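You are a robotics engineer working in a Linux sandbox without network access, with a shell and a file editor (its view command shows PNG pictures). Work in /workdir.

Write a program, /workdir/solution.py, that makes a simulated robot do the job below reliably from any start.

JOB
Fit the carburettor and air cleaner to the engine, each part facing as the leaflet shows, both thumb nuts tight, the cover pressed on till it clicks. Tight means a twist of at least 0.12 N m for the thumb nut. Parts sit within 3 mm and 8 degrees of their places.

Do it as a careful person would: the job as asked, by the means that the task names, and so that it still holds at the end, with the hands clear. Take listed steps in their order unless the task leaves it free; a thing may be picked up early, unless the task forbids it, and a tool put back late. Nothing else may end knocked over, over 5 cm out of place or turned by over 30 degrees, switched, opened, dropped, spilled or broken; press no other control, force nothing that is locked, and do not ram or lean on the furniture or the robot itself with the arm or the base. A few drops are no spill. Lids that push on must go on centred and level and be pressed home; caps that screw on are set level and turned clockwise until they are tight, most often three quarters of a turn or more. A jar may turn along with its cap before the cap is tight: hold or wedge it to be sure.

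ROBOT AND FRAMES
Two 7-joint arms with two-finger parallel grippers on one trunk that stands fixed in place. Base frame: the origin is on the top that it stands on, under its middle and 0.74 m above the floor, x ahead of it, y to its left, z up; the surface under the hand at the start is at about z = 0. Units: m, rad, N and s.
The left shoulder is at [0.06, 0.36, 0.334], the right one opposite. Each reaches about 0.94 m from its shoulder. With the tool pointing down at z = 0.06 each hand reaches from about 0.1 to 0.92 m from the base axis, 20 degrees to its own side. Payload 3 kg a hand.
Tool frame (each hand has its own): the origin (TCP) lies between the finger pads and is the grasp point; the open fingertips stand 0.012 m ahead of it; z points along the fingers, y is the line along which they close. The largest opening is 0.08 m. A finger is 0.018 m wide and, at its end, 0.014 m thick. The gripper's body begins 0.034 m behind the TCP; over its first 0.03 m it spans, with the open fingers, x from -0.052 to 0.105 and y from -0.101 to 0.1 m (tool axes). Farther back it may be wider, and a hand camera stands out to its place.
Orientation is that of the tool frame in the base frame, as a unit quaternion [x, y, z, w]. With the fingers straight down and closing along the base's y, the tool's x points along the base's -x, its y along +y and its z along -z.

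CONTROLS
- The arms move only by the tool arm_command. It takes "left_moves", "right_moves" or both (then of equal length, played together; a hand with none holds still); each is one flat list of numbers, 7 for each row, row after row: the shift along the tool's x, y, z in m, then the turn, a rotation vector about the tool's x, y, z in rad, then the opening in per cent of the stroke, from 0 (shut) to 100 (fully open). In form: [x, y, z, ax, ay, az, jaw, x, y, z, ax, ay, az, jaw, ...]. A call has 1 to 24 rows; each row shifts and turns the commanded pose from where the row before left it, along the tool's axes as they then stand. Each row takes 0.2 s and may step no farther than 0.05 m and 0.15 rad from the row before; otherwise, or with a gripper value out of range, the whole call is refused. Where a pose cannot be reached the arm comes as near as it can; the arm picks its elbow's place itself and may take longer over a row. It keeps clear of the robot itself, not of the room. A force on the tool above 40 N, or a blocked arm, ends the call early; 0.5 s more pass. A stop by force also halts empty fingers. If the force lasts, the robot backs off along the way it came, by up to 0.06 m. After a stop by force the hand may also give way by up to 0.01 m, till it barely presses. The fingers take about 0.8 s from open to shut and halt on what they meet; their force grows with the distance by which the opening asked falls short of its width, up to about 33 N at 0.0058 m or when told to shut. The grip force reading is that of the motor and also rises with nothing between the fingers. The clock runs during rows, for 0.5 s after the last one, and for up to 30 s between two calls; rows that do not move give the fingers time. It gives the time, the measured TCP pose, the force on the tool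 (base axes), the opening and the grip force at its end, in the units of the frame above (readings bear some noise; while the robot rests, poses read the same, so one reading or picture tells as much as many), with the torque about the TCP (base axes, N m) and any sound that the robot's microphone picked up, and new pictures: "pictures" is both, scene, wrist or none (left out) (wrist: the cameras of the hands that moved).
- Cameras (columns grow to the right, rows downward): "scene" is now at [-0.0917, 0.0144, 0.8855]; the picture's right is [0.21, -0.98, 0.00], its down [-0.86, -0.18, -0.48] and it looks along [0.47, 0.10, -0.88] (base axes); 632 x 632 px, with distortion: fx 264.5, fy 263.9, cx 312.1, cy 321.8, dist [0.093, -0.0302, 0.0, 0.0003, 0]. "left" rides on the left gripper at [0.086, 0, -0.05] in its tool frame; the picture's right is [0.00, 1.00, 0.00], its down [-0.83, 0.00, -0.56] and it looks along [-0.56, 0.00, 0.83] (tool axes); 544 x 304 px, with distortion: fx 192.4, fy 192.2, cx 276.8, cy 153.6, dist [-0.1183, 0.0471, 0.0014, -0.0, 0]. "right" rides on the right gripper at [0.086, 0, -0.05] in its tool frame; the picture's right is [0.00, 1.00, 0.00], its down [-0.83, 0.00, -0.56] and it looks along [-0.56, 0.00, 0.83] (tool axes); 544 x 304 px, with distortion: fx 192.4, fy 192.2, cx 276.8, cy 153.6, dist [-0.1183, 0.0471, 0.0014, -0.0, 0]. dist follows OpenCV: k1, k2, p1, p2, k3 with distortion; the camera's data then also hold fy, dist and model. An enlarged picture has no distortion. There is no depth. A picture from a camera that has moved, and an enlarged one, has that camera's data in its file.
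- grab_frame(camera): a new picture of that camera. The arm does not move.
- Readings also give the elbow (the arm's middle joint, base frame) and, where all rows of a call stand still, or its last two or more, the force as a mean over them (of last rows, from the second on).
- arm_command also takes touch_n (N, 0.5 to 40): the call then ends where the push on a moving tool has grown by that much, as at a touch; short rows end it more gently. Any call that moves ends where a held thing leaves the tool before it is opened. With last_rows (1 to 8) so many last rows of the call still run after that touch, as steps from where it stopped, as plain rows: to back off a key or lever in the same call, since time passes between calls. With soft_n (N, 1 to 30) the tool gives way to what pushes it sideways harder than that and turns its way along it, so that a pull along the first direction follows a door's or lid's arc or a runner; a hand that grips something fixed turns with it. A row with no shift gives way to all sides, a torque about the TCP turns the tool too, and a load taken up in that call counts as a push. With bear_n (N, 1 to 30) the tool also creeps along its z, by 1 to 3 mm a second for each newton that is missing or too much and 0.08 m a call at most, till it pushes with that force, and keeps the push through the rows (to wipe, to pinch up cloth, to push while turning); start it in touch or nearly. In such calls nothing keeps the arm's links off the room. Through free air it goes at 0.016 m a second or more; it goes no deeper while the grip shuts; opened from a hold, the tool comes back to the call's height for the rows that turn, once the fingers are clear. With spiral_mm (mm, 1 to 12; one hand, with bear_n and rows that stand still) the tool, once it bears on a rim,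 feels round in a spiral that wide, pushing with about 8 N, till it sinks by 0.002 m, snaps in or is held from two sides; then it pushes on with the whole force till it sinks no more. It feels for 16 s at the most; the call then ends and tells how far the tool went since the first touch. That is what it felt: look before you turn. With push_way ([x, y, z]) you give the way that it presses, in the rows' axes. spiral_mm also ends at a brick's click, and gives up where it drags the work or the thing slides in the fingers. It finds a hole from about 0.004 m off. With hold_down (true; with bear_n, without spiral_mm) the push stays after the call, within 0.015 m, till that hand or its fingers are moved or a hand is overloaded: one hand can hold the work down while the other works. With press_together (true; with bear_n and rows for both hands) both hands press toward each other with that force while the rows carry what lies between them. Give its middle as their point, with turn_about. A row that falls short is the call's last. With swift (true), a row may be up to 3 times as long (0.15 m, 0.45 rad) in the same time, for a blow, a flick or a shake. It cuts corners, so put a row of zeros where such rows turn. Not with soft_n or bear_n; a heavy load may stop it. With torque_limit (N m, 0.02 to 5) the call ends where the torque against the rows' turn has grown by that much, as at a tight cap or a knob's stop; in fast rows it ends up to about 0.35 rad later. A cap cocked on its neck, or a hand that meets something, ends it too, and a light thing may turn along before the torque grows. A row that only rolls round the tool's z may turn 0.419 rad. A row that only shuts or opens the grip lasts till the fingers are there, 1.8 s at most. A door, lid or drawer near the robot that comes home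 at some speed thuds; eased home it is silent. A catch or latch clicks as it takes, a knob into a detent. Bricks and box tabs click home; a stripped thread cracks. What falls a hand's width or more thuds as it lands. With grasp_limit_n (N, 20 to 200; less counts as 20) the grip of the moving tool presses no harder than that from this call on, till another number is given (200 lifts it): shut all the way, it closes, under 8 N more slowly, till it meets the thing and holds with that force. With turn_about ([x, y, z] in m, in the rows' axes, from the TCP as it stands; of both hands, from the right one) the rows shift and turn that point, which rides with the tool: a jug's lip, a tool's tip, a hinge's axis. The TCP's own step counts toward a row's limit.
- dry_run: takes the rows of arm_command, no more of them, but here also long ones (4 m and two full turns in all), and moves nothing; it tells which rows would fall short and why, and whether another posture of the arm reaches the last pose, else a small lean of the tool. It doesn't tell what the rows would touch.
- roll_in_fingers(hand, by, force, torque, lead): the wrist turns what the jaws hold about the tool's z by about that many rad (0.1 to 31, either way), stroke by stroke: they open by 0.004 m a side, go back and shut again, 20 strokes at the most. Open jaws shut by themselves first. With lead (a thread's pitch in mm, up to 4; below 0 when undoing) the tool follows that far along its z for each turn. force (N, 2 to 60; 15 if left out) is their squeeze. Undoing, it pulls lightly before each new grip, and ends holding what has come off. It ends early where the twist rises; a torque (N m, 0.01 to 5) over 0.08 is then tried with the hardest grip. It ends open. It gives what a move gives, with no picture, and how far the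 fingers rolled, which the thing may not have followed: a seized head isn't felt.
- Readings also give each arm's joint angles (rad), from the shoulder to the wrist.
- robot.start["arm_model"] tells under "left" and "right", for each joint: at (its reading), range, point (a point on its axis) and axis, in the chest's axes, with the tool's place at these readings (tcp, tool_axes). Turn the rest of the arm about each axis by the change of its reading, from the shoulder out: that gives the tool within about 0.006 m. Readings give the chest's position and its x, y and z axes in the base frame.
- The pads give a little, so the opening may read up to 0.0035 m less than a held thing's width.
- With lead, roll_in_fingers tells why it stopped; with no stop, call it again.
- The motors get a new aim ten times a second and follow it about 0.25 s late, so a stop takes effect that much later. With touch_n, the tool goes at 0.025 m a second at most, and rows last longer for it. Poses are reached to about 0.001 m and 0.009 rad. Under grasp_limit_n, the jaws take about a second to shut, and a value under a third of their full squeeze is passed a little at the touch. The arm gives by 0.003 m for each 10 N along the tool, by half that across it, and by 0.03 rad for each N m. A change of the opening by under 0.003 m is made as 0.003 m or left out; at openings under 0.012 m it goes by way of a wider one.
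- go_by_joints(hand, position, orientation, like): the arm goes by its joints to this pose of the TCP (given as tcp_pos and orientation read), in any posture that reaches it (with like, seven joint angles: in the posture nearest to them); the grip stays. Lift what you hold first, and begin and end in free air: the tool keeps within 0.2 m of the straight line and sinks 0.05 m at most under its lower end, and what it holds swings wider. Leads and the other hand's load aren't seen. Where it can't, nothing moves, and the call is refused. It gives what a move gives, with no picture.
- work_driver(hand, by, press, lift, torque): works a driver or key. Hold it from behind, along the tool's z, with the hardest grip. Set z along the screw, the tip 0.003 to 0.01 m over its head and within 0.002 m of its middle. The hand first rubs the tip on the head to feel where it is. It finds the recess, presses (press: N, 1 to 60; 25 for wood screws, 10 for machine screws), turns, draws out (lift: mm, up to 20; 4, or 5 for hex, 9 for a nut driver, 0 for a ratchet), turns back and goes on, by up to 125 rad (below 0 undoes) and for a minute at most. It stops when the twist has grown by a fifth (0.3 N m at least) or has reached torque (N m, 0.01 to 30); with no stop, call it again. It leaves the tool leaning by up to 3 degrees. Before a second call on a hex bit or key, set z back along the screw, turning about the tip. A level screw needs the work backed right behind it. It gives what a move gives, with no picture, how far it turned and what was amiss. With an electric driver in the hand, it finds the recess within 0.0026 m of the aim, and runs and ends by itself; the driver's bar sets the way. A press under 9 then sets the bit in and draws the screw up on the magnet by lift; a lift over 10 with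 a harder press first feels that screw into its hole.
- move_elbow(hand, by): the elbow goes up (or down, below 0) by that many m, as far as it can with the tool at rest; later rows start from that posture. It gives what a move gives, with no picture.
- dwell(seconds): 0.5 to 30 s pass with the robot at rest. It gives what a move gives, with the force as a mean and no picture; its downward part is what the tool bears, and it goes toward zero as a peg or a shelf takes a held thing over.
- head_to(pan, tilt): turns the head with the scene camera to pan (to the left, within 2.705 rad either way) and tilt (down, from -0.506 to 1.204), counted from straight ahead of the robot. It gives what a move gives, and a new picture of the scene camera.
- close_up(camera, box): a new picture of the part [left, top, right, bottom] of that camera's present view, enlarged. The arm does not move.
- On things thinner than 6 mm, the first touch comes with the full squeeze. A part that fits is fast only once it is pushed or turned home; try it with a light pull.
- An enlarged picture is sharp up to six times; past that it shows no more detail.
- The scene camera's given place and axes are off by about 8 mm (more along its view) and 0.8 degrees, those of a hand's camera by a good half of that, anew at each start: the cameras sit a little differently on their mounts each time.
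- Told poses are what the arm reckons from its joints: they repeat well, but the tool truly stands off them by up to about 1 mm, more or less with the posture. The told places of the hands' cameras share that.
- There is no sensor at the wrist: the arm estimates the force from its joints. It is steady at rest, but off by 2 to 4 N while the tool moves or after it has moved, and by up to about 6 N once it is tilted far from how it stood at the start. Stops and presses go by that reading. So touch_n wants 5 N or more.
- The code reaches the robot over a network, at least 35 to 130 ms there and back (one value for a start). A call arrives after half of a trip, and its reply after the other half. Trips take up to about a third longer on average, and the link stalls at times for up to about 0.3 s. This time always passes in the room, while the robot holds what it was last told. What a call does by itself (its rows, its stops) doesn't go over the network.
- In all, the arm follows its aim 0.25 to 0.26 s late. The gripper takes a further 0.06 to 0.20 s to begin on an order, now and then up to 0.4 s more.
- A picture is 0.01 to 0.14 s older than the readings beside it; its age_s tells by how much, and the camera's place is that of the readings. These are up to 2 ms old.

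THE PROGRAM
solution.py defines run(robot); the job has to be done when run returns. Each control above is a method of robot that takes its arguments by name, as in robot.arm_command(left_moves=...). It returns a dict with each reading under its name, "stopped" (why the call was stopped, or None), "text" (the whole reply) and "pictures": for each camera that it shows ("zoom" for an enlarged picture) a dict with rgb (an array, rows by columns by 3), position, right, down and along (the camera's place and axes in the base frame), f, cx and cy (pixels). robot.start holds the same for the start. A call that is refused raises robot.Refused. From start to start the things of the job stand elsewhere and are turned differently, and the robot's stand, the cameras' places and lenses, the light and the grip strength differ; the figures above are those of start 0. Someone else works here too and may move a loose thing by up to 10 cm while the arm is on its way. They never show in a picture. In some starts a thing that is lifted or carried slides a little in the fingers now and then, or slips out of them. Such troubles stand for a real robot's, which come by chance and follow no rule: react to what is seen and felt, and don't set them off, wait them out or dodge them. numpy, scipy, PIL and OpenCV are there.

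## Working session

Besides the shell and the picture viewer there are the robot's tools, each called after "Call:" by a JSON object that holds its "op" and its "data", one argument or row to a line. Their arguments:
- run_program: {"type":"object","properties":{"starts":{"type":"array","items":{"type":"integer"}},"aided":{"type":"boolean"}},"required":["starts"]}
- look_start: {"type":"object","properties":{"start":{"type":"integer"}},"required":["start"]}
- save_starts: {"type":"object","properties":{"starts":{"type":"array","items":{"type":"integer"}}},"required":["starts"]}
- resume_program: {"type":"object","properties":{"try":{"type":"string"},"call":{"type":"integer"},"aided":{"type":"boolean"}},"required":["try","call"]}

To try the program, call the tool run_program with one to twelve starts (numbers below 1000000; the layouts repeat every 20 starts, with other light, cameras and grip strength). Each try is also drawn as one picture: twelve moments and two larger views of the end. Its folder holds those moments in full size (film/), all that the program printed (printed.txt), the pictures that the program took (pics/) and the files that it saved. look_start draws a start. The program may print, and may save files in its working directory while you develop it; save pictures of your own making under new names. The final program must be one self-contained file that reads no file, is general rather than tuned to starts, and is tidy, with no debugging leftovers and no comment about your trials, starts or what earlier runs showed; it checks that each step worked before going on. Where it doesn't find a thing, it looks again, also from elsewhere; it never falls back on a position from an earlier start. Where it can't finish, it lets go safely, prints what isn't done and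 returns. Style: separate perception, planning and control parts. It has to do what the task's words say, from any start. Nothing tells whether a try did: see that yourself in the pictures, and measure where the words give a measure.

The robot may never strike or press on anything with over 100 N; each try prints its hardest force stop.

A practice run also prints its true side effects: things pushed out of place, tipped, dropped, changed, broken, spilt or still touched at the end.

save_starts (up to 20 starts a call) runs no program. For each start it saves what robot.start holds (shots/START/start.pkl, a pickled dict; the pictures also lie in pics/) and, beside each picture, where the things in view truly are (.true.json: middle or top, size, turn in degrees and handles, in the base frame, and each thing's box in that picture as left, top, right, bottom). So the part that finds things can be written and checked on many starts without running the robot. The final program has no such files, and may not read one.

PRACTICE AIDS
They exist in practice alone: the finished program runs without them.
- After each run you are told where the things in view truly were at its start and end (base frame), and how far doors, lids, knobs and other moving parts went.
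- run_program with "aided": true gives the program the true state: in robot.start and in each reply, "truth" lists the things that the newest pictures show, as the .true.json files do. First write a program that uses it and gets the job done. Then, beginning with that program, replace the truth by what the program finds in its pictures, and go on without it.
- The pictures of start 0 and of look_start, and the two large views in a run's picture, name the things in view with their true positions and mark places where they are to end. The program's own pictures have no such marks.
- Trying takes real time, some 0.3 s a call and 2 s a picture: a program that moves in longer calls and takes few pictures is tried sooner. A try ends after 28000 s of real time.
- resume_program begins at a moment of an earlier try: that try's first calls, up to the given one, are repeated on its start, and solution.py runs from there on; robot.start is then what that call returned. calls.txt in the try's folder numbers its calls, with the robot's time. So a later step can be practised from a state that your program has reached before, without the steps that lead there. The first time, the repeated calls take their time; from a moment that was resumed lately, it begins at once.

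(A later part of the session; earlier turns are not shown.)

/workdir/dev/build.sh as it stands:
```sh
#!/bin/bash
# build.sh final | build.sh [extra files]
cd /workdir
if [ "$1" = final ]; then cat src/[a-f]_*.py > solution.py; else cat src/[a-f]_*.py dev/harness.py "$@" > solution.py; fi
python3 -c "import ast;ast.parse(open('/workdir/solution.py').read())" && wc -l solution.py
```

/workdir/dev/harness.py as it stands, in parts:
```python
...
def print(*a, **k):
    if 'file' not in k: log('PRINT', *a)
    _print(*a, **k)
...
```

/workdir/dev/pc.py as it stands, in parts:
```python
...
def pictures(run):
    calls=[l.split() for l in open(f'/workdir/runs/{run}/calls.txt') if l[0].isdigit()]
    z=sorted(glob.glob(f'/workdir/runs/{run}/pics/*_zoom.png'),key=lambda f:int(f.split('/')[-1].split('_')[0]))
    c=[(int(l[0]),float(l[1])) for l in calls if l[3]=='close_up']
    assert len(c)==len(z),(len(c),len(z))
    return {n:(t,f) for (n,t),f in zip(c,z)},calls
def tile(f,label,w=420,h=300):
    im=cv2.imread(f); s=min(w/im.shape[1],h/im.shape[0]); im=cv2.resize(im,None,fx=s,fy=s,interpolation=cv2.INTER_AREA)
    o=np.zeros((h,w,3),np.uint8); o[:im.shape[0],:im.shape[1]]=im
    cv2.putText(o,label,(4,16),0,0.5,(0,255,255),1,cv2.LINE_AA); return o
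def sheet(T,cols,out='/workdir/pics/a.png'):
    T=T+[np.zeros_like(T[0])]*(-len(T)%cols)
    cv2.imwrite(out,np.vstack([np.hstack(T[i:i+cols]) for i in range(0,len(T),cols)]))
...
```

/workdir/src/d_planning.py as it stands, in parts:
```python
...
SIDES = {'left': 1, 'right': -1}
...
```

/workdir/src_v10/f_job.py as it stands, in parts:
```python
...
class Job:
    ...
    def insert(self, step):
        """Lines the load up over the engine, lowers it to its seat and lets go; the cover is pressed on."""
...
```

Call:
{"op": "run_program", "data": {
  "starts": [171,172,173,174,175,176,177,178,179,180,181,182]
}}

```text
start 171: the program ran to its end; ended at 583 s after 406 calls; force stops 1, the hardest at 44 N; side effects: none; picture: runs/039_start171/film.png
truly, at the start (base frame, m): intake gasket middle [0.29, 0.225, 0.02], turned -90.0 degrees; insulator block middle [0.207, 0.229, 0.014], turned -132.0 degrees; baffle plate middle [0.299, 0.415, 0.031], turned -90.0 degrees; intake gasket middle [0.37, 0.225, 0.02], turned -90.0 degrees; new carburettor middle [0.427, 0.33, 0.027], turned -124.0 degrees; filter base middle [0.437, -0.145, 0.017], turned -90.0 degrees; pleated element middle [0.505, -0.339, 0.025], turned -142.0 degrees; pre-filter sleeve middle [0.288, -0.14, 0.025], turned -90.0 degrees; thumb nut middle [0.318, 0.314, 0.019], turned 118.0 degrees; thumb nut middle [0.175, -0.044, 0.009], turned -179.0 degrees; filter cover middle [0.301, -0.329, 0.038], turned -102.0 degrees; intake leaflet middle [0.648, 0.04, 0.133], turned -91.0 degrees; short engine middle [0.375, 0.055, 0.09], turned -90.0 degrees; intake kit board middle [0.375, 0.05, 0.01], turned -90.0 degrees; towel middle [0.338, 0.604, 0.022], its own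 corners [[0.307, 0.686, 0.003], [0.23, 0.609, 0.008], [0.449, 0.548, 0.003], [0.395, 0.674, 0.021]], 25% lying open
truly, at the end (base frame, m): intake gasket middle [0.375, 0.05, 0.099], turned -90.0 degrees; new carburettor middle [0.369, 0.052, 0.136], turned -89.0 degrees; filter base middle [0.376, 0.05, 0.16], turned -90.0 degrees; filter cover middle [0.376, 0.05, 0.185], turned -44.0 degrees; short engine middle [0.375, 0.055, 0.09], turned -90.0 degrees; intake kit board middle [0.375, 0.05, 0.01], turned -90.0 degrees; intake leaflet middle [0.648, 0.04, 0.133], turned -91.0 degrees; towel middle [0.338, 0.604, 0.022], its own corners [[0.307, 0.686, 0.003], [0.23, 0.609, 0.008], [0.449, 0.548, 0.003], [0.395, 0.674, 0.021]], 25% lying open
filter base: it is no longer where it was
The carburettor and the air cleaner are fitted.

start 172: the program ran to its end; ended at 608 s after 438 calls; force stops 0; side effects: none; picture: runs/039_start172/film.png
truly, at the start (base frame, m): intake gasket middle [0.29, 0.225, 0.02], turned -90.0 degrees; insulator block middle [0.172, 0.187, 0.008], turned -110.0 degrees; baffle plate middle [0.299, 0.415, 0.031], turned -90.0 degrees; intake gasket middle [0.37, 0.225, 0.02], turned -90.0 degrees; new carburettor middle [0.407, 0.397, 0.027], turned 162.0 degrees; filter base middle [0.437, -0.145, 0.017], turned -90.0 degrees; pleated element middle [0.438, -0.319, 0.026], turned 22.0 degrees; pre-filter sleeve middle [0.288, -0.14, 0.025], turned -90.0 degrees; thumb nut middle [0.375, 0.338, 0.019], turned -75.0 degrees; thumb nut middle [0.182, -0.015, 0.009], turned 108.0 degrees; filter cover middle [0.268, -0.282, 0.038], turned 12.0 degrees; intake leaflet middle [0.645, 0.085, 0.133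], turned -92.0 degrees; short engine middle [0.375, 0.055, 0.09], turned -90.0 degrees; towel middle [0.338, 0.604, 0.022], its own corners [[0.307, 0.686, 0.003], [0.23, 0.609, 0.008], [0.449, 0.548, 0.003], [0.395, 0.674, 0.021]], 25% lying open; intake kit board middle [0.375, 0.05, 0.01], turned -90.0 degrees
truly, at the end (base frame, m): intake gasket middle [0.375, 0.051, 0.099], turned -90.0 degrees; new carburettor middle [0.368, 0.053, 0.136], turned -90.0 degrees; filter base middle [0.375, 0.05, 0.16], turned -90.0 degrees; thumb nut middle [0.375, 0.072, 0.165], turned 180.0 degrees; filter cover middle [0.375, 0.05, 0.185], turned 27.0 degrees; short engine middle [0.375, 0.055, 0.09], turned -90.0 degrees; intake kit board middle [0.375, 0.05, 0.01], turned -90.0 degrees; intake leaflet middle [0.645, 0.085, 0.133], turned -92.0 degrees; towel middle [0.338, 0.604, 0.022], its own corners [[0.307, 0.686, 0.003], [0.23, 0.609, 0.008], [0.449, 0.548, 0.003], [0.395, 0.674, 0.021]], 25% lying open
insulator block: stopped (right hand): the held thing left the tool
carburettor: it has shifted in the fingers
filter cover: stopped (left hand): the held thing left the tool
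The carburettor and the air cleaner are fitted.

start 173: the program ran to its end; ended at 980 s after 632 calls; force stops 0; side effects: none; picture: runs/039_start173/film.png
truly, at the start (base frame, m): intake gasket middle [0.29, 0.225, 0.02], turned -90.0 degrees; insulator block middle [0.209, 0.316, 0.014], turned -43.0 degrees; baffle plate middle [0.299, 0.415, 0.031], turned -90.0 degrees; intake gasket middle [0.37, 0.225, 0.02], turned -90.0 degrees; new carburettor middle [0.427, 0.361, 0.027], turned -44.0 degrees; filter base middle [0.437, -0.145, 0.017], turned -90.0 degrees; pleated element middle [0.469, -0.331, 0.026], turned -60.0 degrees; pre-filter sleeve middle [0.278, -0.132, 0.025], turned 16.0 degrees; thumb nut middle [0.247, 0.145, 0.019], turned -126.0 degrees; thumb nut middle [0.236, 0.041, 0.019], turned -146.0 degrees; filter cover middle [0.268, -0.366, 0.035], turned 31.0 degrees; intake leaflet middle [0.647, 0.017, 0.133], turned -90.0 degrees
truly, at the end (base frame, m): new carburettor middle [0.369, 0.052, 0.136], turned -90.0 degrees; filter base middle [0.375, 0.05, 0.16], turned -91.0 degrees; pleated element middle [0.375, 0.051, 0.173], turned -15.0 degrees; pre-filter sleeve middle [0.375, 0.05, 0.172], turned 13.0 degrees; thumb nut middle [0.375, 0.072, 0.165], turned -53.0 degrees; thumb nut middle [0.375, 0.028, 0.165], turned -115.0 degrees; filter cover middle [0.527, 0.015, 0.04], turned 48.0 degrees; intake leaflet middle [0.663, 0.018, 0.133], turned -89.0 degrees; short engine middle [0.375, 0.055, 0.09], turned -90.0 degrees; intake kit board middle [0.375, 0.05, 0.01], turned -90.0 degrees
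insulator block: the insulator block had to be laid out afresh
filter base: it is not in the fingers as it should be
filter base: it has shifted in the fingers
filter cover: stopped (right hand): the held thing left the tool
filter cover: it is no longer where it was
filter cover: it is no longer where it was
filter cover: it is no longer where it was
filter cover: it is no longer where it was
filter cover: it lies otherwise than it seemed
filter cover: it is no longer where it was
filter cover: it is no longer where it was
filter cover: it is no longer where it was
filter cover: it is no longer where it was
filter cover: it is no longer where it was
filter cover: it lies otherwise than it seemed
filter cover: the fingers did not close on it
filter cover: the fingers did not close on it
filter cover: the fingers did not close on it
filter cover: it lies otherwise than it seemed
filter cover: it lies otherwise than it seemed
filter cover: it is no longer where it was
filter cover: it is no longer where it was
filter cover: it is no longer where it was
filter cover: it is no longer where it was
filter cover: it is no longer where it was
filter cover: it is no longer where it was
filter cover: it is no longer where it was
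Stopped: too many setbacks with the filter cover. Not fitted: filter cover.

start 174: the program ran to its end; ended at 603 s after 456 calls; force stops 1, the hardest at 42 N; side effects: none; picture: runs/039_start174/film.png
truly, at the start (base frame, m): intake gasket middle [0.29, 0.225, 0.02], turned -90.0 degrees; insulator block middle [0.214, 0.399, 0.014], turned -78.0 degrees; baffle plate middle [0.299, 0.415, 0.031], turned -90.0 degrees; intake gasket middle [0.37, 0.225, 0.02], turned -90.0 degrees; new carburettor middle [0.475, 0.357, 0.027], turned -40.0 degrees; filter base middle [0.437, -0.145, 0.017], turned -90.0 degrees; pleated element middle [0.521, -0.294, 0.026], turned 57.0 degrees; pre-filter sleeve middle [0.288, -0.14, 0.025], turned -90.0 degrees; thumb nut middle [0.253, 0.131, 0.019], turned 75.0 degrees; thumb nut middle [0.167, -0.121, 0.009], turned 9.0 degrees; filter cover middle [0.293, -0.377, 0.036], turned -16.0 degrees; intake leaflet middle [0.64, 0.069, 0.133], turned -89.0 degrees; short engine middle [0.375, 0.055, 0.09], turned -90.0 degrees; towel middle [0.338, 0.604, 0.022], its own corners [[0.307, 0.686, 0.003], [0.23, 0.609, 0.008], [0.449, 0.548, 0.003], [0.395, 0.674, 0.021]], 25% lying open
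truly, at the end (base frame, m): baffle plate middle [0.374, 0.05, 0.128], turned -90.0 degrees; intake gasket middle [0.375, 0.05, 0.118], turned -90.0 degrees; new carburettor middle [0.369, 0.053, 0.136], turned -91.0 degrees; filter base middle [0.376, 0.05, 0.16], turned -90.0 degrees; pleated element middle [0.376, 0.05, 0.173], turned 56.0 degrees; pre-filter sleeve middle [0.376, 0.05, 0.172], turned -89.0 degrees; filter cover middle [0.376, 0.05, 0.185], turned 45.0 degrees; short engine middle [0.375, 0.055, 0.09], turned -90.0 degrees; intake kit board middle [0.375, 0.05, 0.01], turned -90.0 degrees; intake leaflet middle [0.64, 0.069, 0.133], turned -89.0 degrees; towel middle [0.338, 0.604, 0.022], its own corners [[0.307, 0.686, 0.003], [0.23, 0.609, 0.008], [0.449, 0.548, 0.003], [0.395, 0.674, 0.021]], 25% lying open
insulator block: the insulator block had to be laid out afresh
filter element: it is not in the fingers as it should be
filter element: it is not in the fingers as it should be
filter element: it needs a fresh grip
filter cover: stopped (right hand): the held thing left the tool
The carburettor and the air cleaner are fitted.

start 175: the program ran to its end; ended at 1799 s after 1233 calls; force stops 0; side effects: none; picture: runs/039_start175/film.png
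truly, at the start (base frame, m): intake gasket middle [0.29, 0.225, 0.02], turned -90.0 degrees; insulator block middle [0.259, 0.327, 0.018], turned 37.0 degrees; baffle plate middle [0.299, 0.415, 0.031], turned -90.0 degrees; intake gasket middle [0.37, 0.225, 0.02], turned -90.0 degrees; new carburettor middle [0.488, 0.348, 0.027], turned -156.0 degrees; filter base middle [0.437, -0.145, 0.017], turned -90.0 degrees; pleated element middle [0.463, -0.307, 0.026], turned -172.0 degrees; pre-filter sleeve middle [0.288, -0.14, 0.025], turned -90.0 degrees; thumb nut middle [0.366, 0.37, 0.019], turned 46.0 degrees; thumb nut middle [0.247, 0.028, 0.019], turned -79.0 degrees; filter cover middle [0.238, -0.366, 0.034], turned 91.0 degrees; intake leaflet middle [0.64, 0.034, 0.133], turned -91.0 degrees; short engine middle [0.375, 0.055, 0.09], turned -90.0 degrees; intake kit board middle [0.375, 0.05, 0.01], turned -90.0 degrees
truly, at the end (base frame, m): intake gasket middle [0.396, 0.08, 0.099], turned 21.0 degrees; insulator block middle [0.375, 0.049, 0.108], turned -91.0 degrees; baffle plate middle [0.374, 0.049, 0.129], turned -90.0 degrees; intake gasket middle [0.375, 0.05, 0.1], turned -90.0 degrees; new carburettor middle [0.488, 0.348, 0.027], turned -156.0 degrees; filter base middle [0.437, -0.145, 0.017], turned -90.0 degrees; pleated element middle [0.463, -0.307, 0.026], turned -172.0 degrees; pre-filter sleeve middle [0.288, -0.14, 0.025], turned -90.0 degrees; thumb nut middle [0.366, 0.37, 0.019], turned 46.0 degrees; thumb nut middle [0.247, 0.028, 0.019], turned -79.0 degrees; filter cover middle [0.238, -0.366, 0.034], turned 91.0 degrees; short engine middle [0.375, 0.055, 0.09], turned -90.0 degrees; intake kit board middle [0.375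, 0.05, 0.01], turned -90.0 degrees; intake leaflet middle [0.64, 0.034, 0.133], turned -91.0 degrees
gasket: it is not on the engine
gasket: it is no longer where it was
gasket: it is no longer where it was
gasket: it is no longer where it was
gasket: it lies otherwise than it seemed
gasket: stopped in row 1 (right hand): the held thing left the tool
gasket: it is no longer where it was
gasket: there is no way to take hold of it
gasket: there is no way to take hold of it
gasket: there is no way to take hold of it
gasket: there is no way to take hold of it
gasket: it is no longer where it was
gasket: it is no longer where it was
gasket: there is no way to take hold of it
gasket: it lies otherwise than it seemed
gasket: stopped in row 2 (right hand): the held thing left the tool
gasket: there is no way to take hold of it
gasket: there is no way to take hold of it
gasket: it lies otherwise than it seemed
gasket: it lies otherwise than it seemed
gasket: the fingers touched something on the way down
gasket: there is no way to take hold of it
gasket: it is no longer where it was
gasket: it lies otherwise than it seemed
gasket: it is no longer where it was
gasket: there is no way to take hold of it
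gasket: there is no way to take hold of it
gasket: it is no longer where it was
gasket: it is no longer where it was
gasket: there is no way to take hold of it
gasket: it is no longer where it was
gasket: it is no longer where it was
gasket: there is no way to take hold of it
gasket: there is no way to take hold of it
gasket: there is no way to take hold of it
gasket: there is no way to take hold of it
gasket: there is no way to take hold of it
gasket: there is no way to take hold of it
gasket: it lies otherwise than it seemed
gasket: it is no longer where it was
gasket: it lies otherwise than it seemed
gasket: it is no longer where it was
gasket: there is no way to take hold of it
gasket: there is no way to take hold of it
gasket: there is no way to take hold of it
Stopped: too many setbacks with the gasket. Not fitted: gasket, carburettor, filter base, thumb nut, thumb nut, filter element, pre-filter sleeve, filter cover.

start 176: the program ran to its end; ended at 625 s after 413 calls; force stops 1, the hardest at 45 N; side effects: none; picture: runs/039_start176/film.png
truly, at the start (base frame, m): intake gasket middle [0.29, 0.225, 0.02], turned -90.0 degrees; insulator block middle [0.184, 0.168, 0.008], turned -69.0 degrees; baffle plate middle [0.299, 0.415, 0.031], turned -90.0 degrees; intake gasket middle [0.37, 0.225, 0.02], turned -90.0 degrees; new carburettor middle [0.43, 0.366, 0.027], turned 79.0 degrees; filter base middle [0.437, -0.145, 0.017], turned -90.0 degrees; pleated element middle [0.508, -0.342, 0.024], turned 42.0 degrees; pre-filter sleeve middle [0.306, -0.136, 0.025], turned -5.0 degrees; thumb nut middle [0.287, 0.132, 0.019], turned -2.0 degrees; thumb nut middle [0.194, 0.059, 0.009], turned -163.0 degrees; filter cover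 middle [0.305, -0.341, 0.038], turned -162.0 degrees; intake leaflet middle [0.652, -0.002, 0.133], turned -91.0 degrees; short engine middle [0.375, 0.055, 0.09], turned -90.0 degrees; intake kit board middle [0.375, 0.05, 0.01], turned -90.0 degrees
truly, at the end (base frame, m): intake gasket middle [0.375, 0.05, 0.118], turned -90.0 degrees; new carburettor middle [0.369, 0.052, 0.136], turned -90.0 degrees; filter base middle [0.376, 0.05, 0.16], turned -90.0 degrees; pleated element middle [0.376, 0.05, 0.173], turned 177.0 degrees; filter cover middle [0.376, 0.05, 0.185], turned -71.0 degrees; short engine middle [0.375, 0.055, 0.09], turned -90.0 degrees; intake kit board middle [0.375, 0.05, 0.01], turned -90.0 degrees; intake leaflet middle [0.652, -0.002, 0.133], turned -91.0 degrees; towel middle [0.338, 0.604, 0.022], its own corners [[0.307, 0.686, 0.003], [0.23, 0.609, 0.008], [0.449, 0.548, 0.003], [0.395, 0.674, 0.021]], 25% lying open
The carburettor and the air cleaner are fitted.

start 177: the program ran to its end; ended at 585 s after 440 calls; force stops 1, the hardest at 46 N; side effects: none; picture: runs/039_start177/film.png
truly, at the start (base frame, m): intake gasket middle [0.29, 0.075, 0.02], turned -90.0 degrees; insulator block middle [0.176, 0.044, 0.008], turned 55.0 degrees; baffle plate middle [0.299, 0.265, 0.031], turned -90.0 degrees; intake gasket middle [0.37, 0.075, 0.02], turned -90.0 degrees; new carburettor middle [0.421, 0.219, 0.027], turned 78.0 degrees; filter base middle [0.465, -0.292, 0.017], turned -5.0 degrees; pleated element middle [0.491, -0.456, 0.026], turned 50.0 degrees; pre-filter sleeve middle [0.288, -0.29, 0.025], turned -90.0 degrees; thumb nut middle [0.233, -0.058, 0.019], turned 115.0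 degrees; thumb nut middle [0.178, -0.143, 0.009], turned -46.0 degrees; filter cover middle [0.249, -0.465, 0.037], turned -25.0 degrees; intake leaflet middle [0.649, -0.072, 0.133], turned -91.0 degrees; short engine middle [0.375, -0.095, 0.09], turned -90.0 degrees; intake kit board middle [0.375, -0.1, 0.01], turned -90.0 degrees
truly, at the end (base frame, m): filter base middle [0.376, -0.1, 0.16], turned 90.0 degrees; filter cover middle [0.376, -0.1, 0.185], turned 64.0 degrees; short engine middle [0.375, -0.095, 0.09], turned -90.0 degrees; intake kit board middle [0.375, -0.1, 0.01], turned -90.0 degrees; intake leaflet middle [0.649, -0.072, 0.133], turned -91.0 degrees; towel middle [0.338, 0.454, 0.022], its own corners [[0.307, 0.536, 0.003], [0.23, 0.459, 0.008], [0.449, 0.398, 0.003], [0.395, 0.524, 0.021]], 25% lying open
thumb nut: stopped in row 6 (left hand): the held thing left the tool
filter element: stopped in row 7 (right hand): the held thing left the tool
The carburettor and the air cleaner are fitted.

start 178: the program ran to its end; ended at 554 s after 393 calls; force stops 0; side effects: none; picture: runs/039_start178/film.png
truly, at the start (base frame, m): intake gasket middle [0.29, 0.225, 0.02], turned -90.0 degrees; insulator block middle [0.216, 0.177, 0.015], turned -107.0 degrees; baffle plate middle [0.299, 0.415, 0.031], turned -90.0 degrees; intake gasket middle [0.37, 0.225, 0.02], turned -90.0 degrees; new carburettor middle [0.46, 0.28, 0.027], turned -33.0 degrees; filter base middle [0.437, -0.145, 0.017], turned -90.0 degrees; pleated element middle [0.532, -0.318, 0.025], turned -80.0 degrees; pre-filter sleeve middle [0.288, -0.14, 0.025], turned -90.0 degrees; thumb nut middle [0.28, 0.132, 0.019],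 turned -107.0 degrees; thumb nut middle [0.274, 0.044, 0.019], turned 93.0 degrees; filter cover middle [0.242, -0.34, 0.035], turned -19.0 degrees; intake leaflet middle [0.647, 0.031, 0.133], turned -90.0 degrees; short engine middle [0.375, 0.055, 0.09], turned -90.0 degrees; intake kit board middle [0.375, 0.05, 0.01], turned -90.0 degrees
truly, at the end (base frame, m): new carburettor middle [0.369, 0.052, 0.136], turned -90.0 degrees; filter base middle [0.376, 0.05, 0.16], turned -91.0 degrees; pleated element middle [0.375, 0.05, 0.173], turned 8.0 degrees; filter cover middle [0.376, 0.05, 0.185], turned 66.0 degrees; short engine middle [0.375, 0.055, 0.09], turned -90.0 degrees; intake kit board middle [0.375, 0.05, 0.01], turned -90.0 degrees; intake leaflet middle [0.647, 0.031, 0.133], turned -90.0 degrees; towel middle [0.338, 0.604, 0.022], its own corners [[0.307, 0.686, 0.003], [0.23, 0.609, 0.008], [0.449, 0.548, 0.003], [0.395, 0.674, 0.021]], 25% lying open
The carburettor and the air cleaner are fitted.

start 179: the program ran to its end; ended at 649 s after 465 calls; force stops 1, the hardest at 43 N; side effects: none; picture: runs/039_start179/film.png
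truly, at the start (base frame, m): intake gasket middle [0.29, 0.025, 0.02], turned -90.0 degrees; insulator block middle [0.262, 0.129, 0.018], turned 147.0 degrees; baffle plate middle [0.299, 0.215, 0.031], turned -90.0 degrees; intake gasket middle [0.37, 0.025, 0.02], turned -90.0 degrees; new carburettor middle [0.441, 0.158, 0.027], turned -155.0 degrees; filter base middle [0.437, -0.345, 0.017], turned -90.0 degrees; pleated element middle [0.505, -0.548, 0.024], turned -114.0 degrees; pre-filter sleeve middle [0.288, -0.34, 0.025], turned -90.0 degrees; thumb nut middle [0.229, -0.096, 0.019], turned -42.0 degrees; thumb nut middle [0.228, -0.162, 0.019], turned -72.0 degrees; filter cover middle [0.279, -0.555, 0.037], turned -176.0 degrees; intake leaflet middle [0.644, -0.129, 0.133], turned -91.0 degrees; short engine middle [0.375, -0.145, 0.09], turned -90.0 degrees; intake kit board middle [0.375, -0.15, 0.01], turned -90.0 degrees
truly, at the end (base frame, m): intake gasket middle [0.376, -0.15, 0.118], turned -90.0 degrees; new carburettor middle [0.369, -0.148, 0.136], turned -90.0 degrees; filter base middle [0.376, -0.15, 0.16], turned -90.0 degrees; pleated element middle [0.376, -0.15, 0.173], turned 30.0 degrees; filter cover middle [0.376, -0.15, 0.185], turned -45.0 degrees; short engine middle [0.375, -0.145, 0.09], turned -90.0 degrees; intake kit board middle [0.375, -0.15, 0.01], turned -90.0 degrees; intake leaflet middle [0.644, -0.129, 0.133], turned -91.0 degrees; towel middle [0.338, 0.404, 0.022], its own corners [[0.307, 0.486, 0.003], [0.23, 0.409, 0.008], [0.449, 0.348, 0.003], [0.395, 0.474, 0.021]], 25% lying open
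filter element: stopped (right hand): the held thing left the tool
filter element: it is not in the fingers as it should be
filter element: it needs a fresh grip
filter element: stopped in row 4 (left hand): the held thing left the tool
The carburettor and the air cleaner are fitted.

start 180: the program ran to its end; ended at 701 s after 473 calls; force stops 1, the hardest at 41 N; side effects: none; picture: runs/039_start180/film.png
truly, at the start (base frame, m): intake gasket middle [0.29, 0.325, 0.02], turned -90.0 degrees; baffle plate middle [0.299, 0.515, 0.031], turned -90.0 degrees; intake gasket middle [0.37, 0.325, 0.02], turned -90.0 degrees; new carburettor middle [0.456, 0.409, 0.027], turned 158.0 degrees; filter base middle [0.437, -0.045, 0.017], turned -90.0 degrees; pleated element middle [0.458, -0.244, 0.026], turned -144.0 degrees; pre-filter sleeve middle [0.288, -0.04, 0.025], turned -90.0 degrees; thumb nut middle [0.206, 0.206, 0.008], turned -90.0 degrees; thumb nut middle [0.185, 0.012, 0.009], turned -80.0 degrees; filter cover middle [0.224, -0.217, 0.035], turned 141.0 degrees; intake leaflet middle [0.643, 0.187, 0.133], turned -89.0 degrees; short engine middle [0.375, 0.155, 0.09], turned -90.0 degrees; towel middle [0.338, 0.704, 0.022], its own corners [[0.307, 0.786, 0.003], [0.23, 0.709, 0.008], [0.449, 0.648, 0.003], [0.395, 0.774, 0.021]], 25% lying open
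truly, at the end (base frame, m): intake gasket middle [0.375, 0.15, 0.099], turned -90.0 degrees; baffle plate middle [0.375, 0.15, 0.128], turned -89.0 degrees; intake gasket middle [0.376, 0.15, 0.118], turned 90.0 degrees; new carburettor middle [0.369, 0.152, 0.136], turned -90.0 degrees; filter base middle [0.375, 0.151, 0.16], turned -90.0 degrees; pre-filter sleeve middle [0.375, 0.151, 0.172], turned -88.0 degrees; filter cover middle [0.375, 0.151, 0.185], turned 91.0 degrees; short engine middle [0.375, 0.155, 0.09], turned -90.0 degrees; intake kit board middle [0.375, 0.15, 0.01], turned -90.0 degrees; intake leaflet middle [0.643, 0.187, 0.133], turned -89.0 degrees
insulator block: the insulator block had to be laid out afresh
thumb nut: it lies otherwise than it seemed
thumb nut: the thumb nut had to be laid out afresh
thumb nut: stopped in row 9 (left hand): the held thing left the tool
The carburettor and the air cleaner are fitted.

start 181: the program ran to its end; ended at 623 s after 449 calls; force stops 0; side effects: none; picture: runs/039_start181/film.png
truly, at the start (base frame, m): intake gasket middle [0.29, 0.225, 0.02], turned -90.0 degrees; baffle plate middle [0.299, 0.415, 0.031], turned -90.0 degrees; intake gasket middle [0.37, 0.225, 0.02], turned -90.0 degrees; new carburettor middle [0.455, 0.32, 0.027], turned -156.0 degrees; filter base middle [0.437, -0.145, 0.017], turned -90.0 degrees; pleated element middle [0.516, -0.302, 0.026], turned -96.0 degrees; pre-filter sleeve middle [0.288, -0.14, 0.025], turned -90.0 degrees; thumb nut middle [0.382, 0.365, 0.019], turned 5.0 degrees; thumb nut middle [0.185, 0.073, 0.009], turned 144.0 degrees; filter cover middle [0.271, -0.307, 0.038], turned -143.0 degrees; intake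 leaflet middle [0.645, 0.05, 0.133], turned -90.0 degrees; short engine middle [0.375, 0.055, 0.09], turned -90.0 degrees
truly, at the end (base frame, m): new carburettor middle [0.368, 0.052, 0.136], turned -90.0 degrees; filter base middle [0.376, 0.05, 0.16], turned -91.0 degrees; filter cover middle [0.375, 0.05, 0.185], turned -99.0 degrees; short engine middle [0.375, 0.055, 0.09], turned -90.0 degrees; intake kit board middle [0.375, 0.05, 0.01], turned -90.0 degrees; intake leaflet middle [0.645, 0.05, 0.133], turned -90.0 degrees; towel middle [0.338, 0.604, 0.022], its own corners [[0.307, 0.686, 0.003], [0.23, 0.609, 0.008], [0.449, 0.548, 0.003], [0.395, 0.674, 0.021]], 25% lying open
gasket: it has shifted in the fingers
insulator block: the insulator block had to be laid out afresh
thumb nut: it is no longer where it was
The carburettor and the air cleaner are fitted.

start 182: the program ran to its end; ended at 746 s after 478 calls; force stops 1, the hardest at 42 N; side effects: none; picture: runs/039_start182/film.png
truly, at the start (base frame, m): intake gasket middle [0.29, 0.225, 0.02], turned -90.0 degrees; insulator block middle [0.217, 0.388, 0.015], turned 115.0 degrees; baffle plate middle [0.299, 0.415, 0.031], turned -90.0 degrees; intake gasket middle [0.37, 0.225, 0.02], turned -90.0 degrees; new carburettor middle [0.428, 0.365, 0.027], turned 95.0 degrees; filter base middle [0.437, -0.145, 0.017], turned -90.0 degrees; pleated element middle [0.462, -0.328, 0.026], turned 109.0 degrees; pre-filter sleeve middle [0.233, -0.131, 0.025], turned 93.0 degrees; thumb nut middle [0.286, 0.106, 0.019], turned -172.0 degrees; thumb nut middle [0.229, -0.039, 0.019], turned -91.0 degrees; filter cover middle [0.254, -0.317, 0.037],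 turned 65.0 degrees; intake leaflet middle [0.648, 0.048, 0.133], turned -92.0 degrees; short engine middle [0.375, 0.055, 0.09], turned -90.0 degrees
truly, at the end (base frame, m): intake gasket middle [0.375, 0.049, 0.118], turned -90.0 degrees; new carburettor middle [0.369, 0.052, 0.136], turned -90.0 degrees; filter base middle [0.376, 0.05, 0.16], turned -90.0 degrees; filter cover middle [0.376, 0.05, 0.185], turned 149.0 degrees; short engine middle [0.375, 0.055, 0.09], turned -90.0 degrees; intake kit board middle [0.375, 0.05, 0.01], turned -90.0 degrees; intake leaflet middle [0.648, 0.048, 0.133], turned -92.0 degrees; towel middle [0.338, 0.604, 0.022], its own corners [[0.307, 0.686, 0.003], [0.23, 0.609, 0.008], [0.449, 0.548, 0.003], [0.395, 0.674, 0.021]], 25% lying open
insulator block: stopped in row 4 (left hand): the held thing left the tool
insulator block: it has shifted in the fingers
thumb nut: it lies otherwise than it seemed
thumb nut: the thumb nut had to be laid out afresh
The carburettor and the air cleaner are fitted.
```

```bash
cd /workdir; cat dev/pc.py; ls runs/039_start175 runs/039_start175/pics | head -20; head -70 runs/039_start175/calls.txt | tr '\n' ';' | cut -c1-2500
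```

```text
# montage of the zoom pictures of given calls of a run: pc.py cols RUN call...
import sys,glob,cv2,numpy as np
def pictures(run):
    calls=[l.split() for l in open(f'/workdir/runs/{run}/calls.txt') if l[0].isdigit()]
    z=sorted(glob.glob(f'/workdir/runs/{run}/pics/*_zoom.png'),key=lambda f:int(f.split('/')[-1].split('_')[0]))
    c=[(int(l[0]),float(l[1])) for l in calls if l[3]=='close_up']
    assert len(c)==len(z),(len(c),len(z))
    return {n:(t,f) for (n,t),f in zip(c,z)},calls
def tile(f,label,w=420,h=300):
    im=cv2.imread(f); s=min(w/im.shape[1],h/im.shape[0]); im=cv2.resize(im,None,fx=s,fy=s,interpolation=cv2.INTER_AREA)
    o=np.zeros((h,w,3),np.uint8); o[:im.shape[0],:im.shape[1]]=im
    cv2.putText(o,label,(4,16),0,0.5,(0,255,255),1,cv2.LINE_AA); return o
def sheet(T,cols,out='/workdir/pics/a.png'):
    T=T+[np.zeros_like(T[0])]*(-len(T)%cols)
    cv2.imwrite(out,np.vstack([np.hstack(T[i:i+cols]) for i in range(0,len(T),cols)]))
if __name__=='__main__':
    P,_=pictures(sys.argv[2])
    sheet([tile(P[int(n)][1],f'#{n} {P[int(n)][0]} s',420,240) for n in sys.argv[3:]],int(sys.argv[1]))
runs/039_start175:
calls.txt
film
film.png
pics
printed.txt
solution.py

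runs/039_start175/pics:
000_left.json
000_left.png
000_right.json
000_right.png
000_scene.json
000_scene.png
003_zoom.json
003_zoom.png
006_zoom.json
006_zoom.png
007_zoom.json
1 2.3 s go_by_joints;2 3.6 s go_by_joints;3 3.7 s close_up;4 5.3 s go_by_joints;5 5.5 s close_up;6 5.7 s close_up;7 7.5 s go_by_joints;8 7.5 s close_up;9 10.3 s go_by_joints;10 10.4 s close_up;11 13.2 s go_by_joints;12 13.3 s close_up;13 16.7 s go_by_joints;14 16.8 s close_up;15 19.9 s go_by_joints;16 20.0 s close_up;17 21.9 s go_by_joints;18 22.0 s close_up;19 22.2 s close_up;20 22.5 s close_up;21 22.7 s close_up;22 22.9 s close_up;23 23.1 s close_up;24 23.3 s close_up;25 23.6 s close_up;26 23.9 s close_up;27 24.2 s close_up;28 24.4 s close_up;29 24.8 s close_up;30 27.8 s go_by_joints;31 31.3 s go_by_joints;32 31.4 s close_up;33 34.2 s go_by_joints;34 34.3 s close_up;35 37.0 s go_by_joints;36 37.1 s close_up;37 40.6 s go_by_joints;38 40.7 s close_up;39 43.8 s go_by_joints;40 43.9 s close_up;41 45.9 s go_by_joints;42 46.0 s close_up;43 46.1 s close_up;44 46.4 s close_up;45 46.7 s close_up;46 46.9 s close_up;47 47.1 s close_up;48 47.3 s close_up;49 47.5 s close_up;50 50.5 s go_by_joints;51 54.7 s go_by_joints;52 54.8 s dry_run;53 57.2 s arm_command;54 57.4 s close_up;55 60.2 s arm_command;56 60.3 s close_up;57 61.4 s arm_command;58 62.8 s arm_command;59 64.8 s arm_command;60 65.6 s arm_command;61 67.7 s arm_command;62 69.5 s go_by_joints;63 69.6 s dry_run;64 69.7 s close_up;65 69.9 s close_up;66 71.3 s arm_command;67 71.4 s close_up;68 72.3 s arm_command;69 73.9 s arm_command;70 74.0 s close_up;
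```

View /workdir/runs/039_start173/film.png

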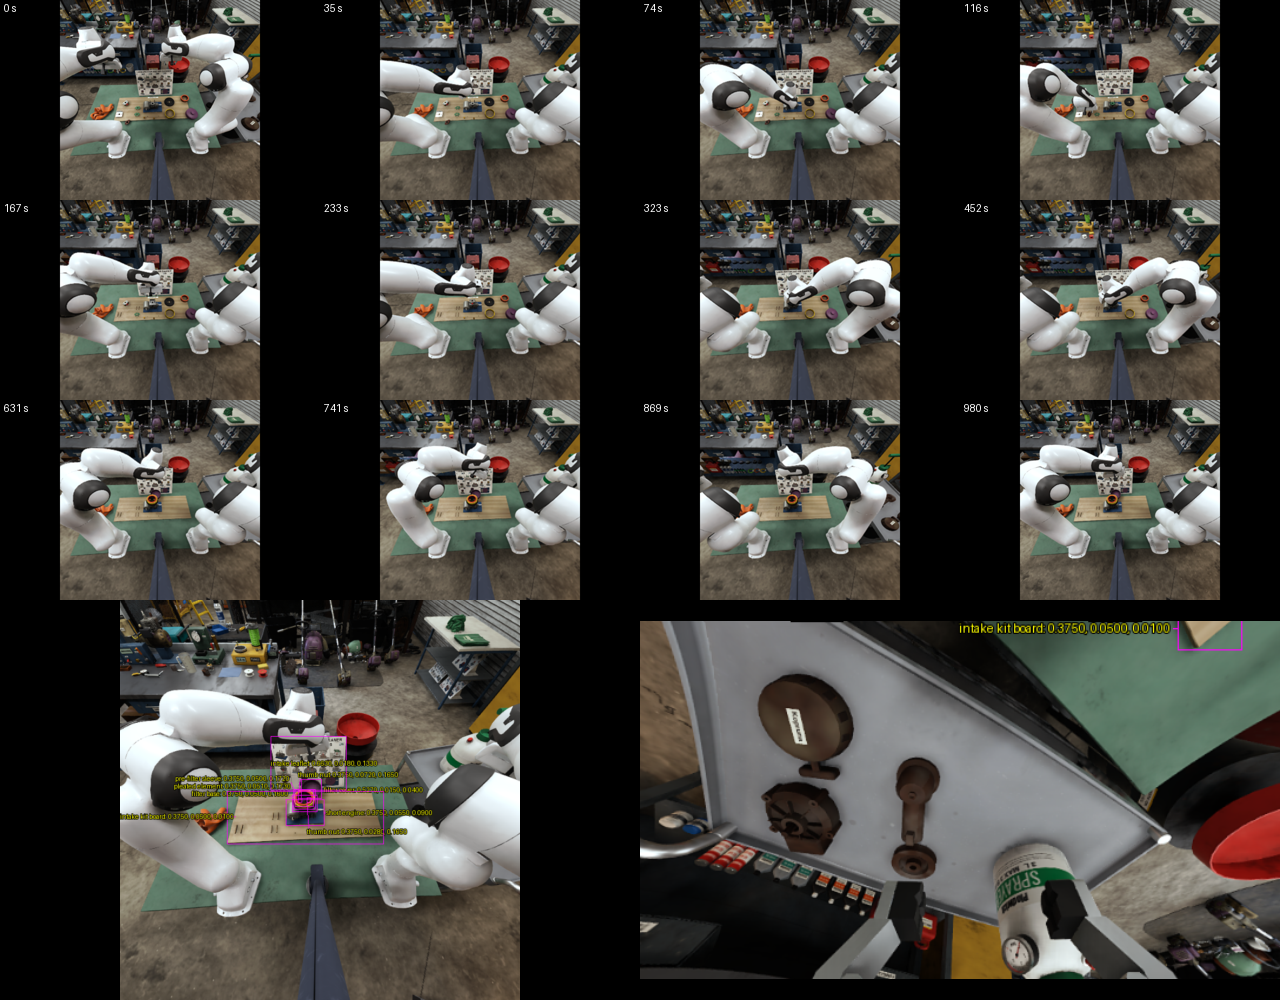

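View /workdir/runs/039_start175/film.png

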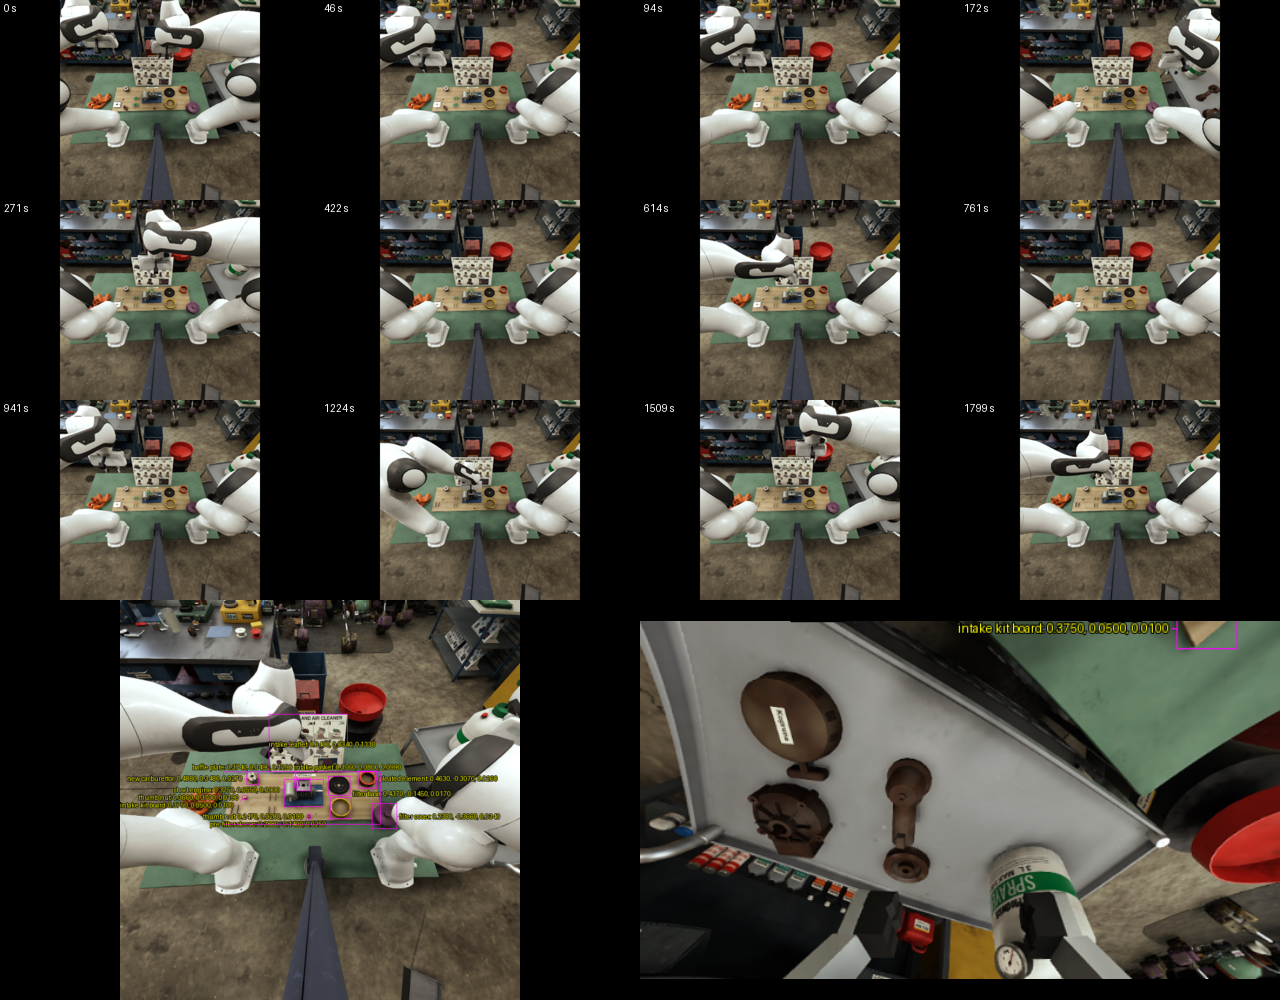

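```bash
cd /workdir && sed -n 62,110p runs/039_start175/calls.txt | tr '\n' ';'; python3 - <<'E'
import sys; sys.path.insert(0,'/workdir/dev')
from pc import *
P,calls=pictures('039_start175')
ks=[k for k in P if 54<=k<=110][:20]
sheet([tile(P[k][1],f'#{k} {P[k][0]} s',400,240) for k in ks],4)
E
```

```text
62 69.5 s go_by_joints;63 69.6 s dry_run;64 69.7 s close_up;65 69.9 s close_up;66 71.3 s arm_command;67 71.4 s close_up;68 72.3 s arm_command;69 73.9 s arm_command;70 74.0 s close_up;71 75.7 s arm_command;72 76.8 s arm_command;73 78.1 s arm_command;74 78.9 s arm_command;75 79.0 s close_up;76 81.8 s go_by_joints;77 82.0 s close_up;78 85.3 s go_by_joints;79 85.4 s close_up;80 88.1 s go_by_joints;81 88.2 s close_up;82 91.1 s go_by_joints;83 93.6 s go_by_joints;84 93.7 s close_up;85 95.5 s go_by_joints;86 95.6 s close_up;87 99.2 s go_by_joints;88 102.8 s go_by_joints;89 102.9 s close_up;90 106.6 s go_by_joints;91 108.3 s go_by_joints;92 108.4 s close_up;93 110.1 s go_by_joints;94 112.3 s go_by_joints;95 112.5 s close_up;96 114.2 s go_by_joints;97 114.3 s close_up;98 117.5 s go_by_joints;99 120.3 s go_by_joints;100 120.4 s close_up;101 123.3 s go_by_joints;102 126.3 s go_by_joints;103 126.4 s close_up;104 126.6 s close_up;105 126.9 s close_up;106 129.9 s go_by_joints;107 132.5 s go_by_joints;108 132.6 s close_up;109 132.8 s close_up;110 133.0 s close_up;
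```

View /workdir/pics/a.png

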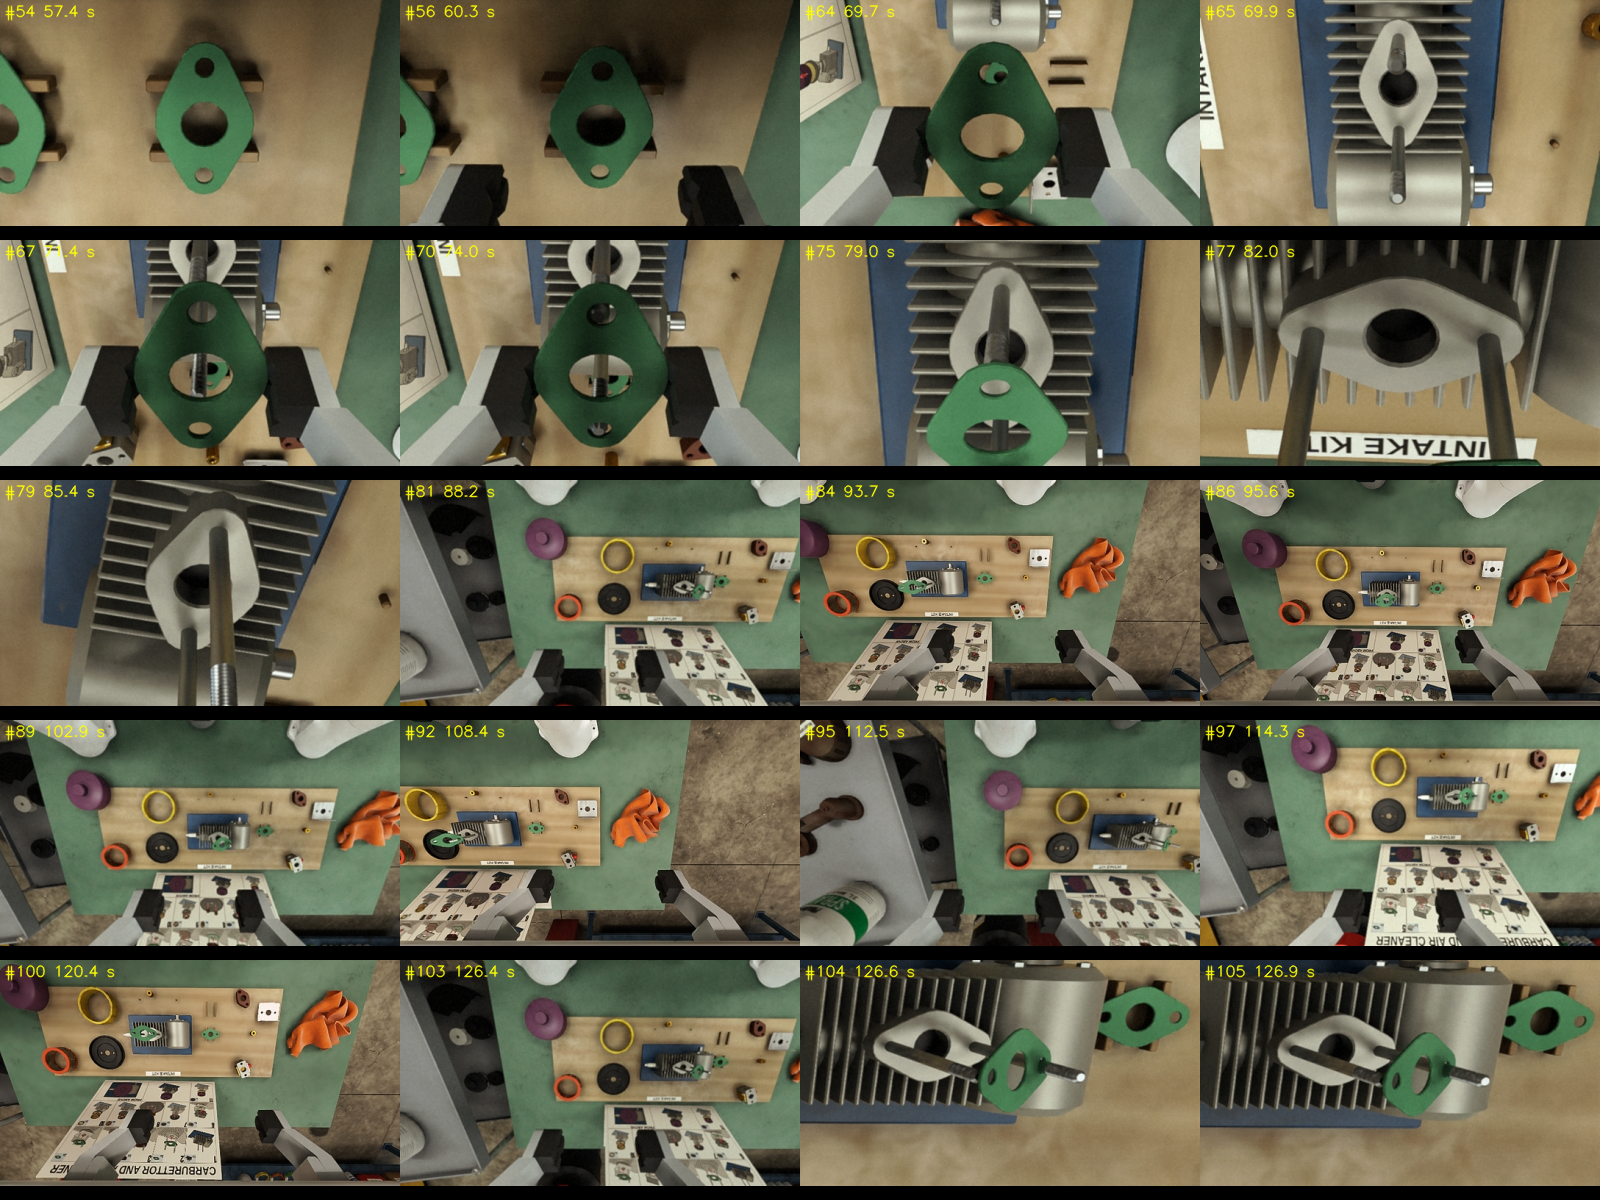

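```bash
cd /workdir && python3 - <<'E'
import sys; sys.path.insert(0,'/workdir/dev')
from pc import *
T=[]
for run in ('039_start175','039_start171','039_start176'):
    P,calls=pictures(run)
    # first insertion: after 2nd dry_run
    d=[int(c[0]) for c in calls if c[3]=='dry_run'][1]
    ks=[k for k in P if k>d][2:4]
    print(run,[(c[0],c[1],c[3][:5]) for c in calls[d:d+14]])
    for k in ks:
        im=cv2.imread(P[k][1]); h,w=im.shape[:2]; im=im[:,int(w*.28):int(w*.72)]
        cv2.imwrite('/tmp/c.png',im); T.append(tile('/tmp/c.png',f'{run[-3:]} #{k}',400,520))
sheet(T,4)
E
cat > dev/x16.py <<'E'
def _run(robot):
    r = robot.r.grab_frame(camera='right'); r2 = robot.r.grab_frame(camera='left')
    for s in SIDES: print(s, robot.start[s + '_tcp_pos'], robot.start[s + '_orientation'], robot.start[s + '_gripper_width'])
    for t in r['truth'] + r2['truth']:
        if t['name'] in ('intake gasket', 'short engine', 'filter cover'): print(t['name'], t['centre'], t['tilt'], t['yaw'])
E
dev/build.sh dev/x16.py
```

```text
039_start175 [('64', '69.7', 'close'), ('65', '69.9', 'close'), ('66', '71.3', 'arm_c'), ('67', '71.4', 'close'), ('68', '72.3', 'arm_c'), ('69', '73.9', 'arm_c'), ('70', '74.0', 'close'), ('71', '75.7', 'arm_c'), ('72', '76.8', 'arm_c'), ('73', '78.1', 'arm_c'), ('74', '78.9', 'arm_c'), ('75', '79.0', 'close'), ('76', '81.8', 'go_by'), ('77', '82.0', 'close')]
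039_start171 [('60', '66.1', 'close'), ('61', '66.3', 'close'), ('62', '68.5', 'arm_c'), ('63', '68.6', 'close'), ('64', '69.5', 'arm_c'), ('65', '71.1', 'arm_c'), ('66', '71.3', 'close'), ('67', '74.5', 'arm_c'), ('68', '75.8', 'arm_c'), ('69', '77.6', 'arm_c'), ('70', '78.4', 'arm_c'), ('71', '78.6', 'close'), ('72', '82.5', 'go_by'), ('73', '86.8', 'go_by')]
039_start176 [('63', '66.2', 'close'), ('64', '66.3', 'close'), ('65', '67.8', 'arm_c'), ('66', '67.8', 'close'), ('67', '68.6', 'arm_c'), ('68', '70.2', 'arm_c'), ('69', '70.3', 'close'), ('70', '73.5', 'arm_c'), ('71', '74.7', 'arm_c'), ('72', '76.4', 'arm_c'), ('73', '77.2', 'arm_c'), ('74', '77.3', 'close'), ('75', '79.3', 'go_by'), ('76', '79.4', 'dry_r')]
2020 solution.py
```

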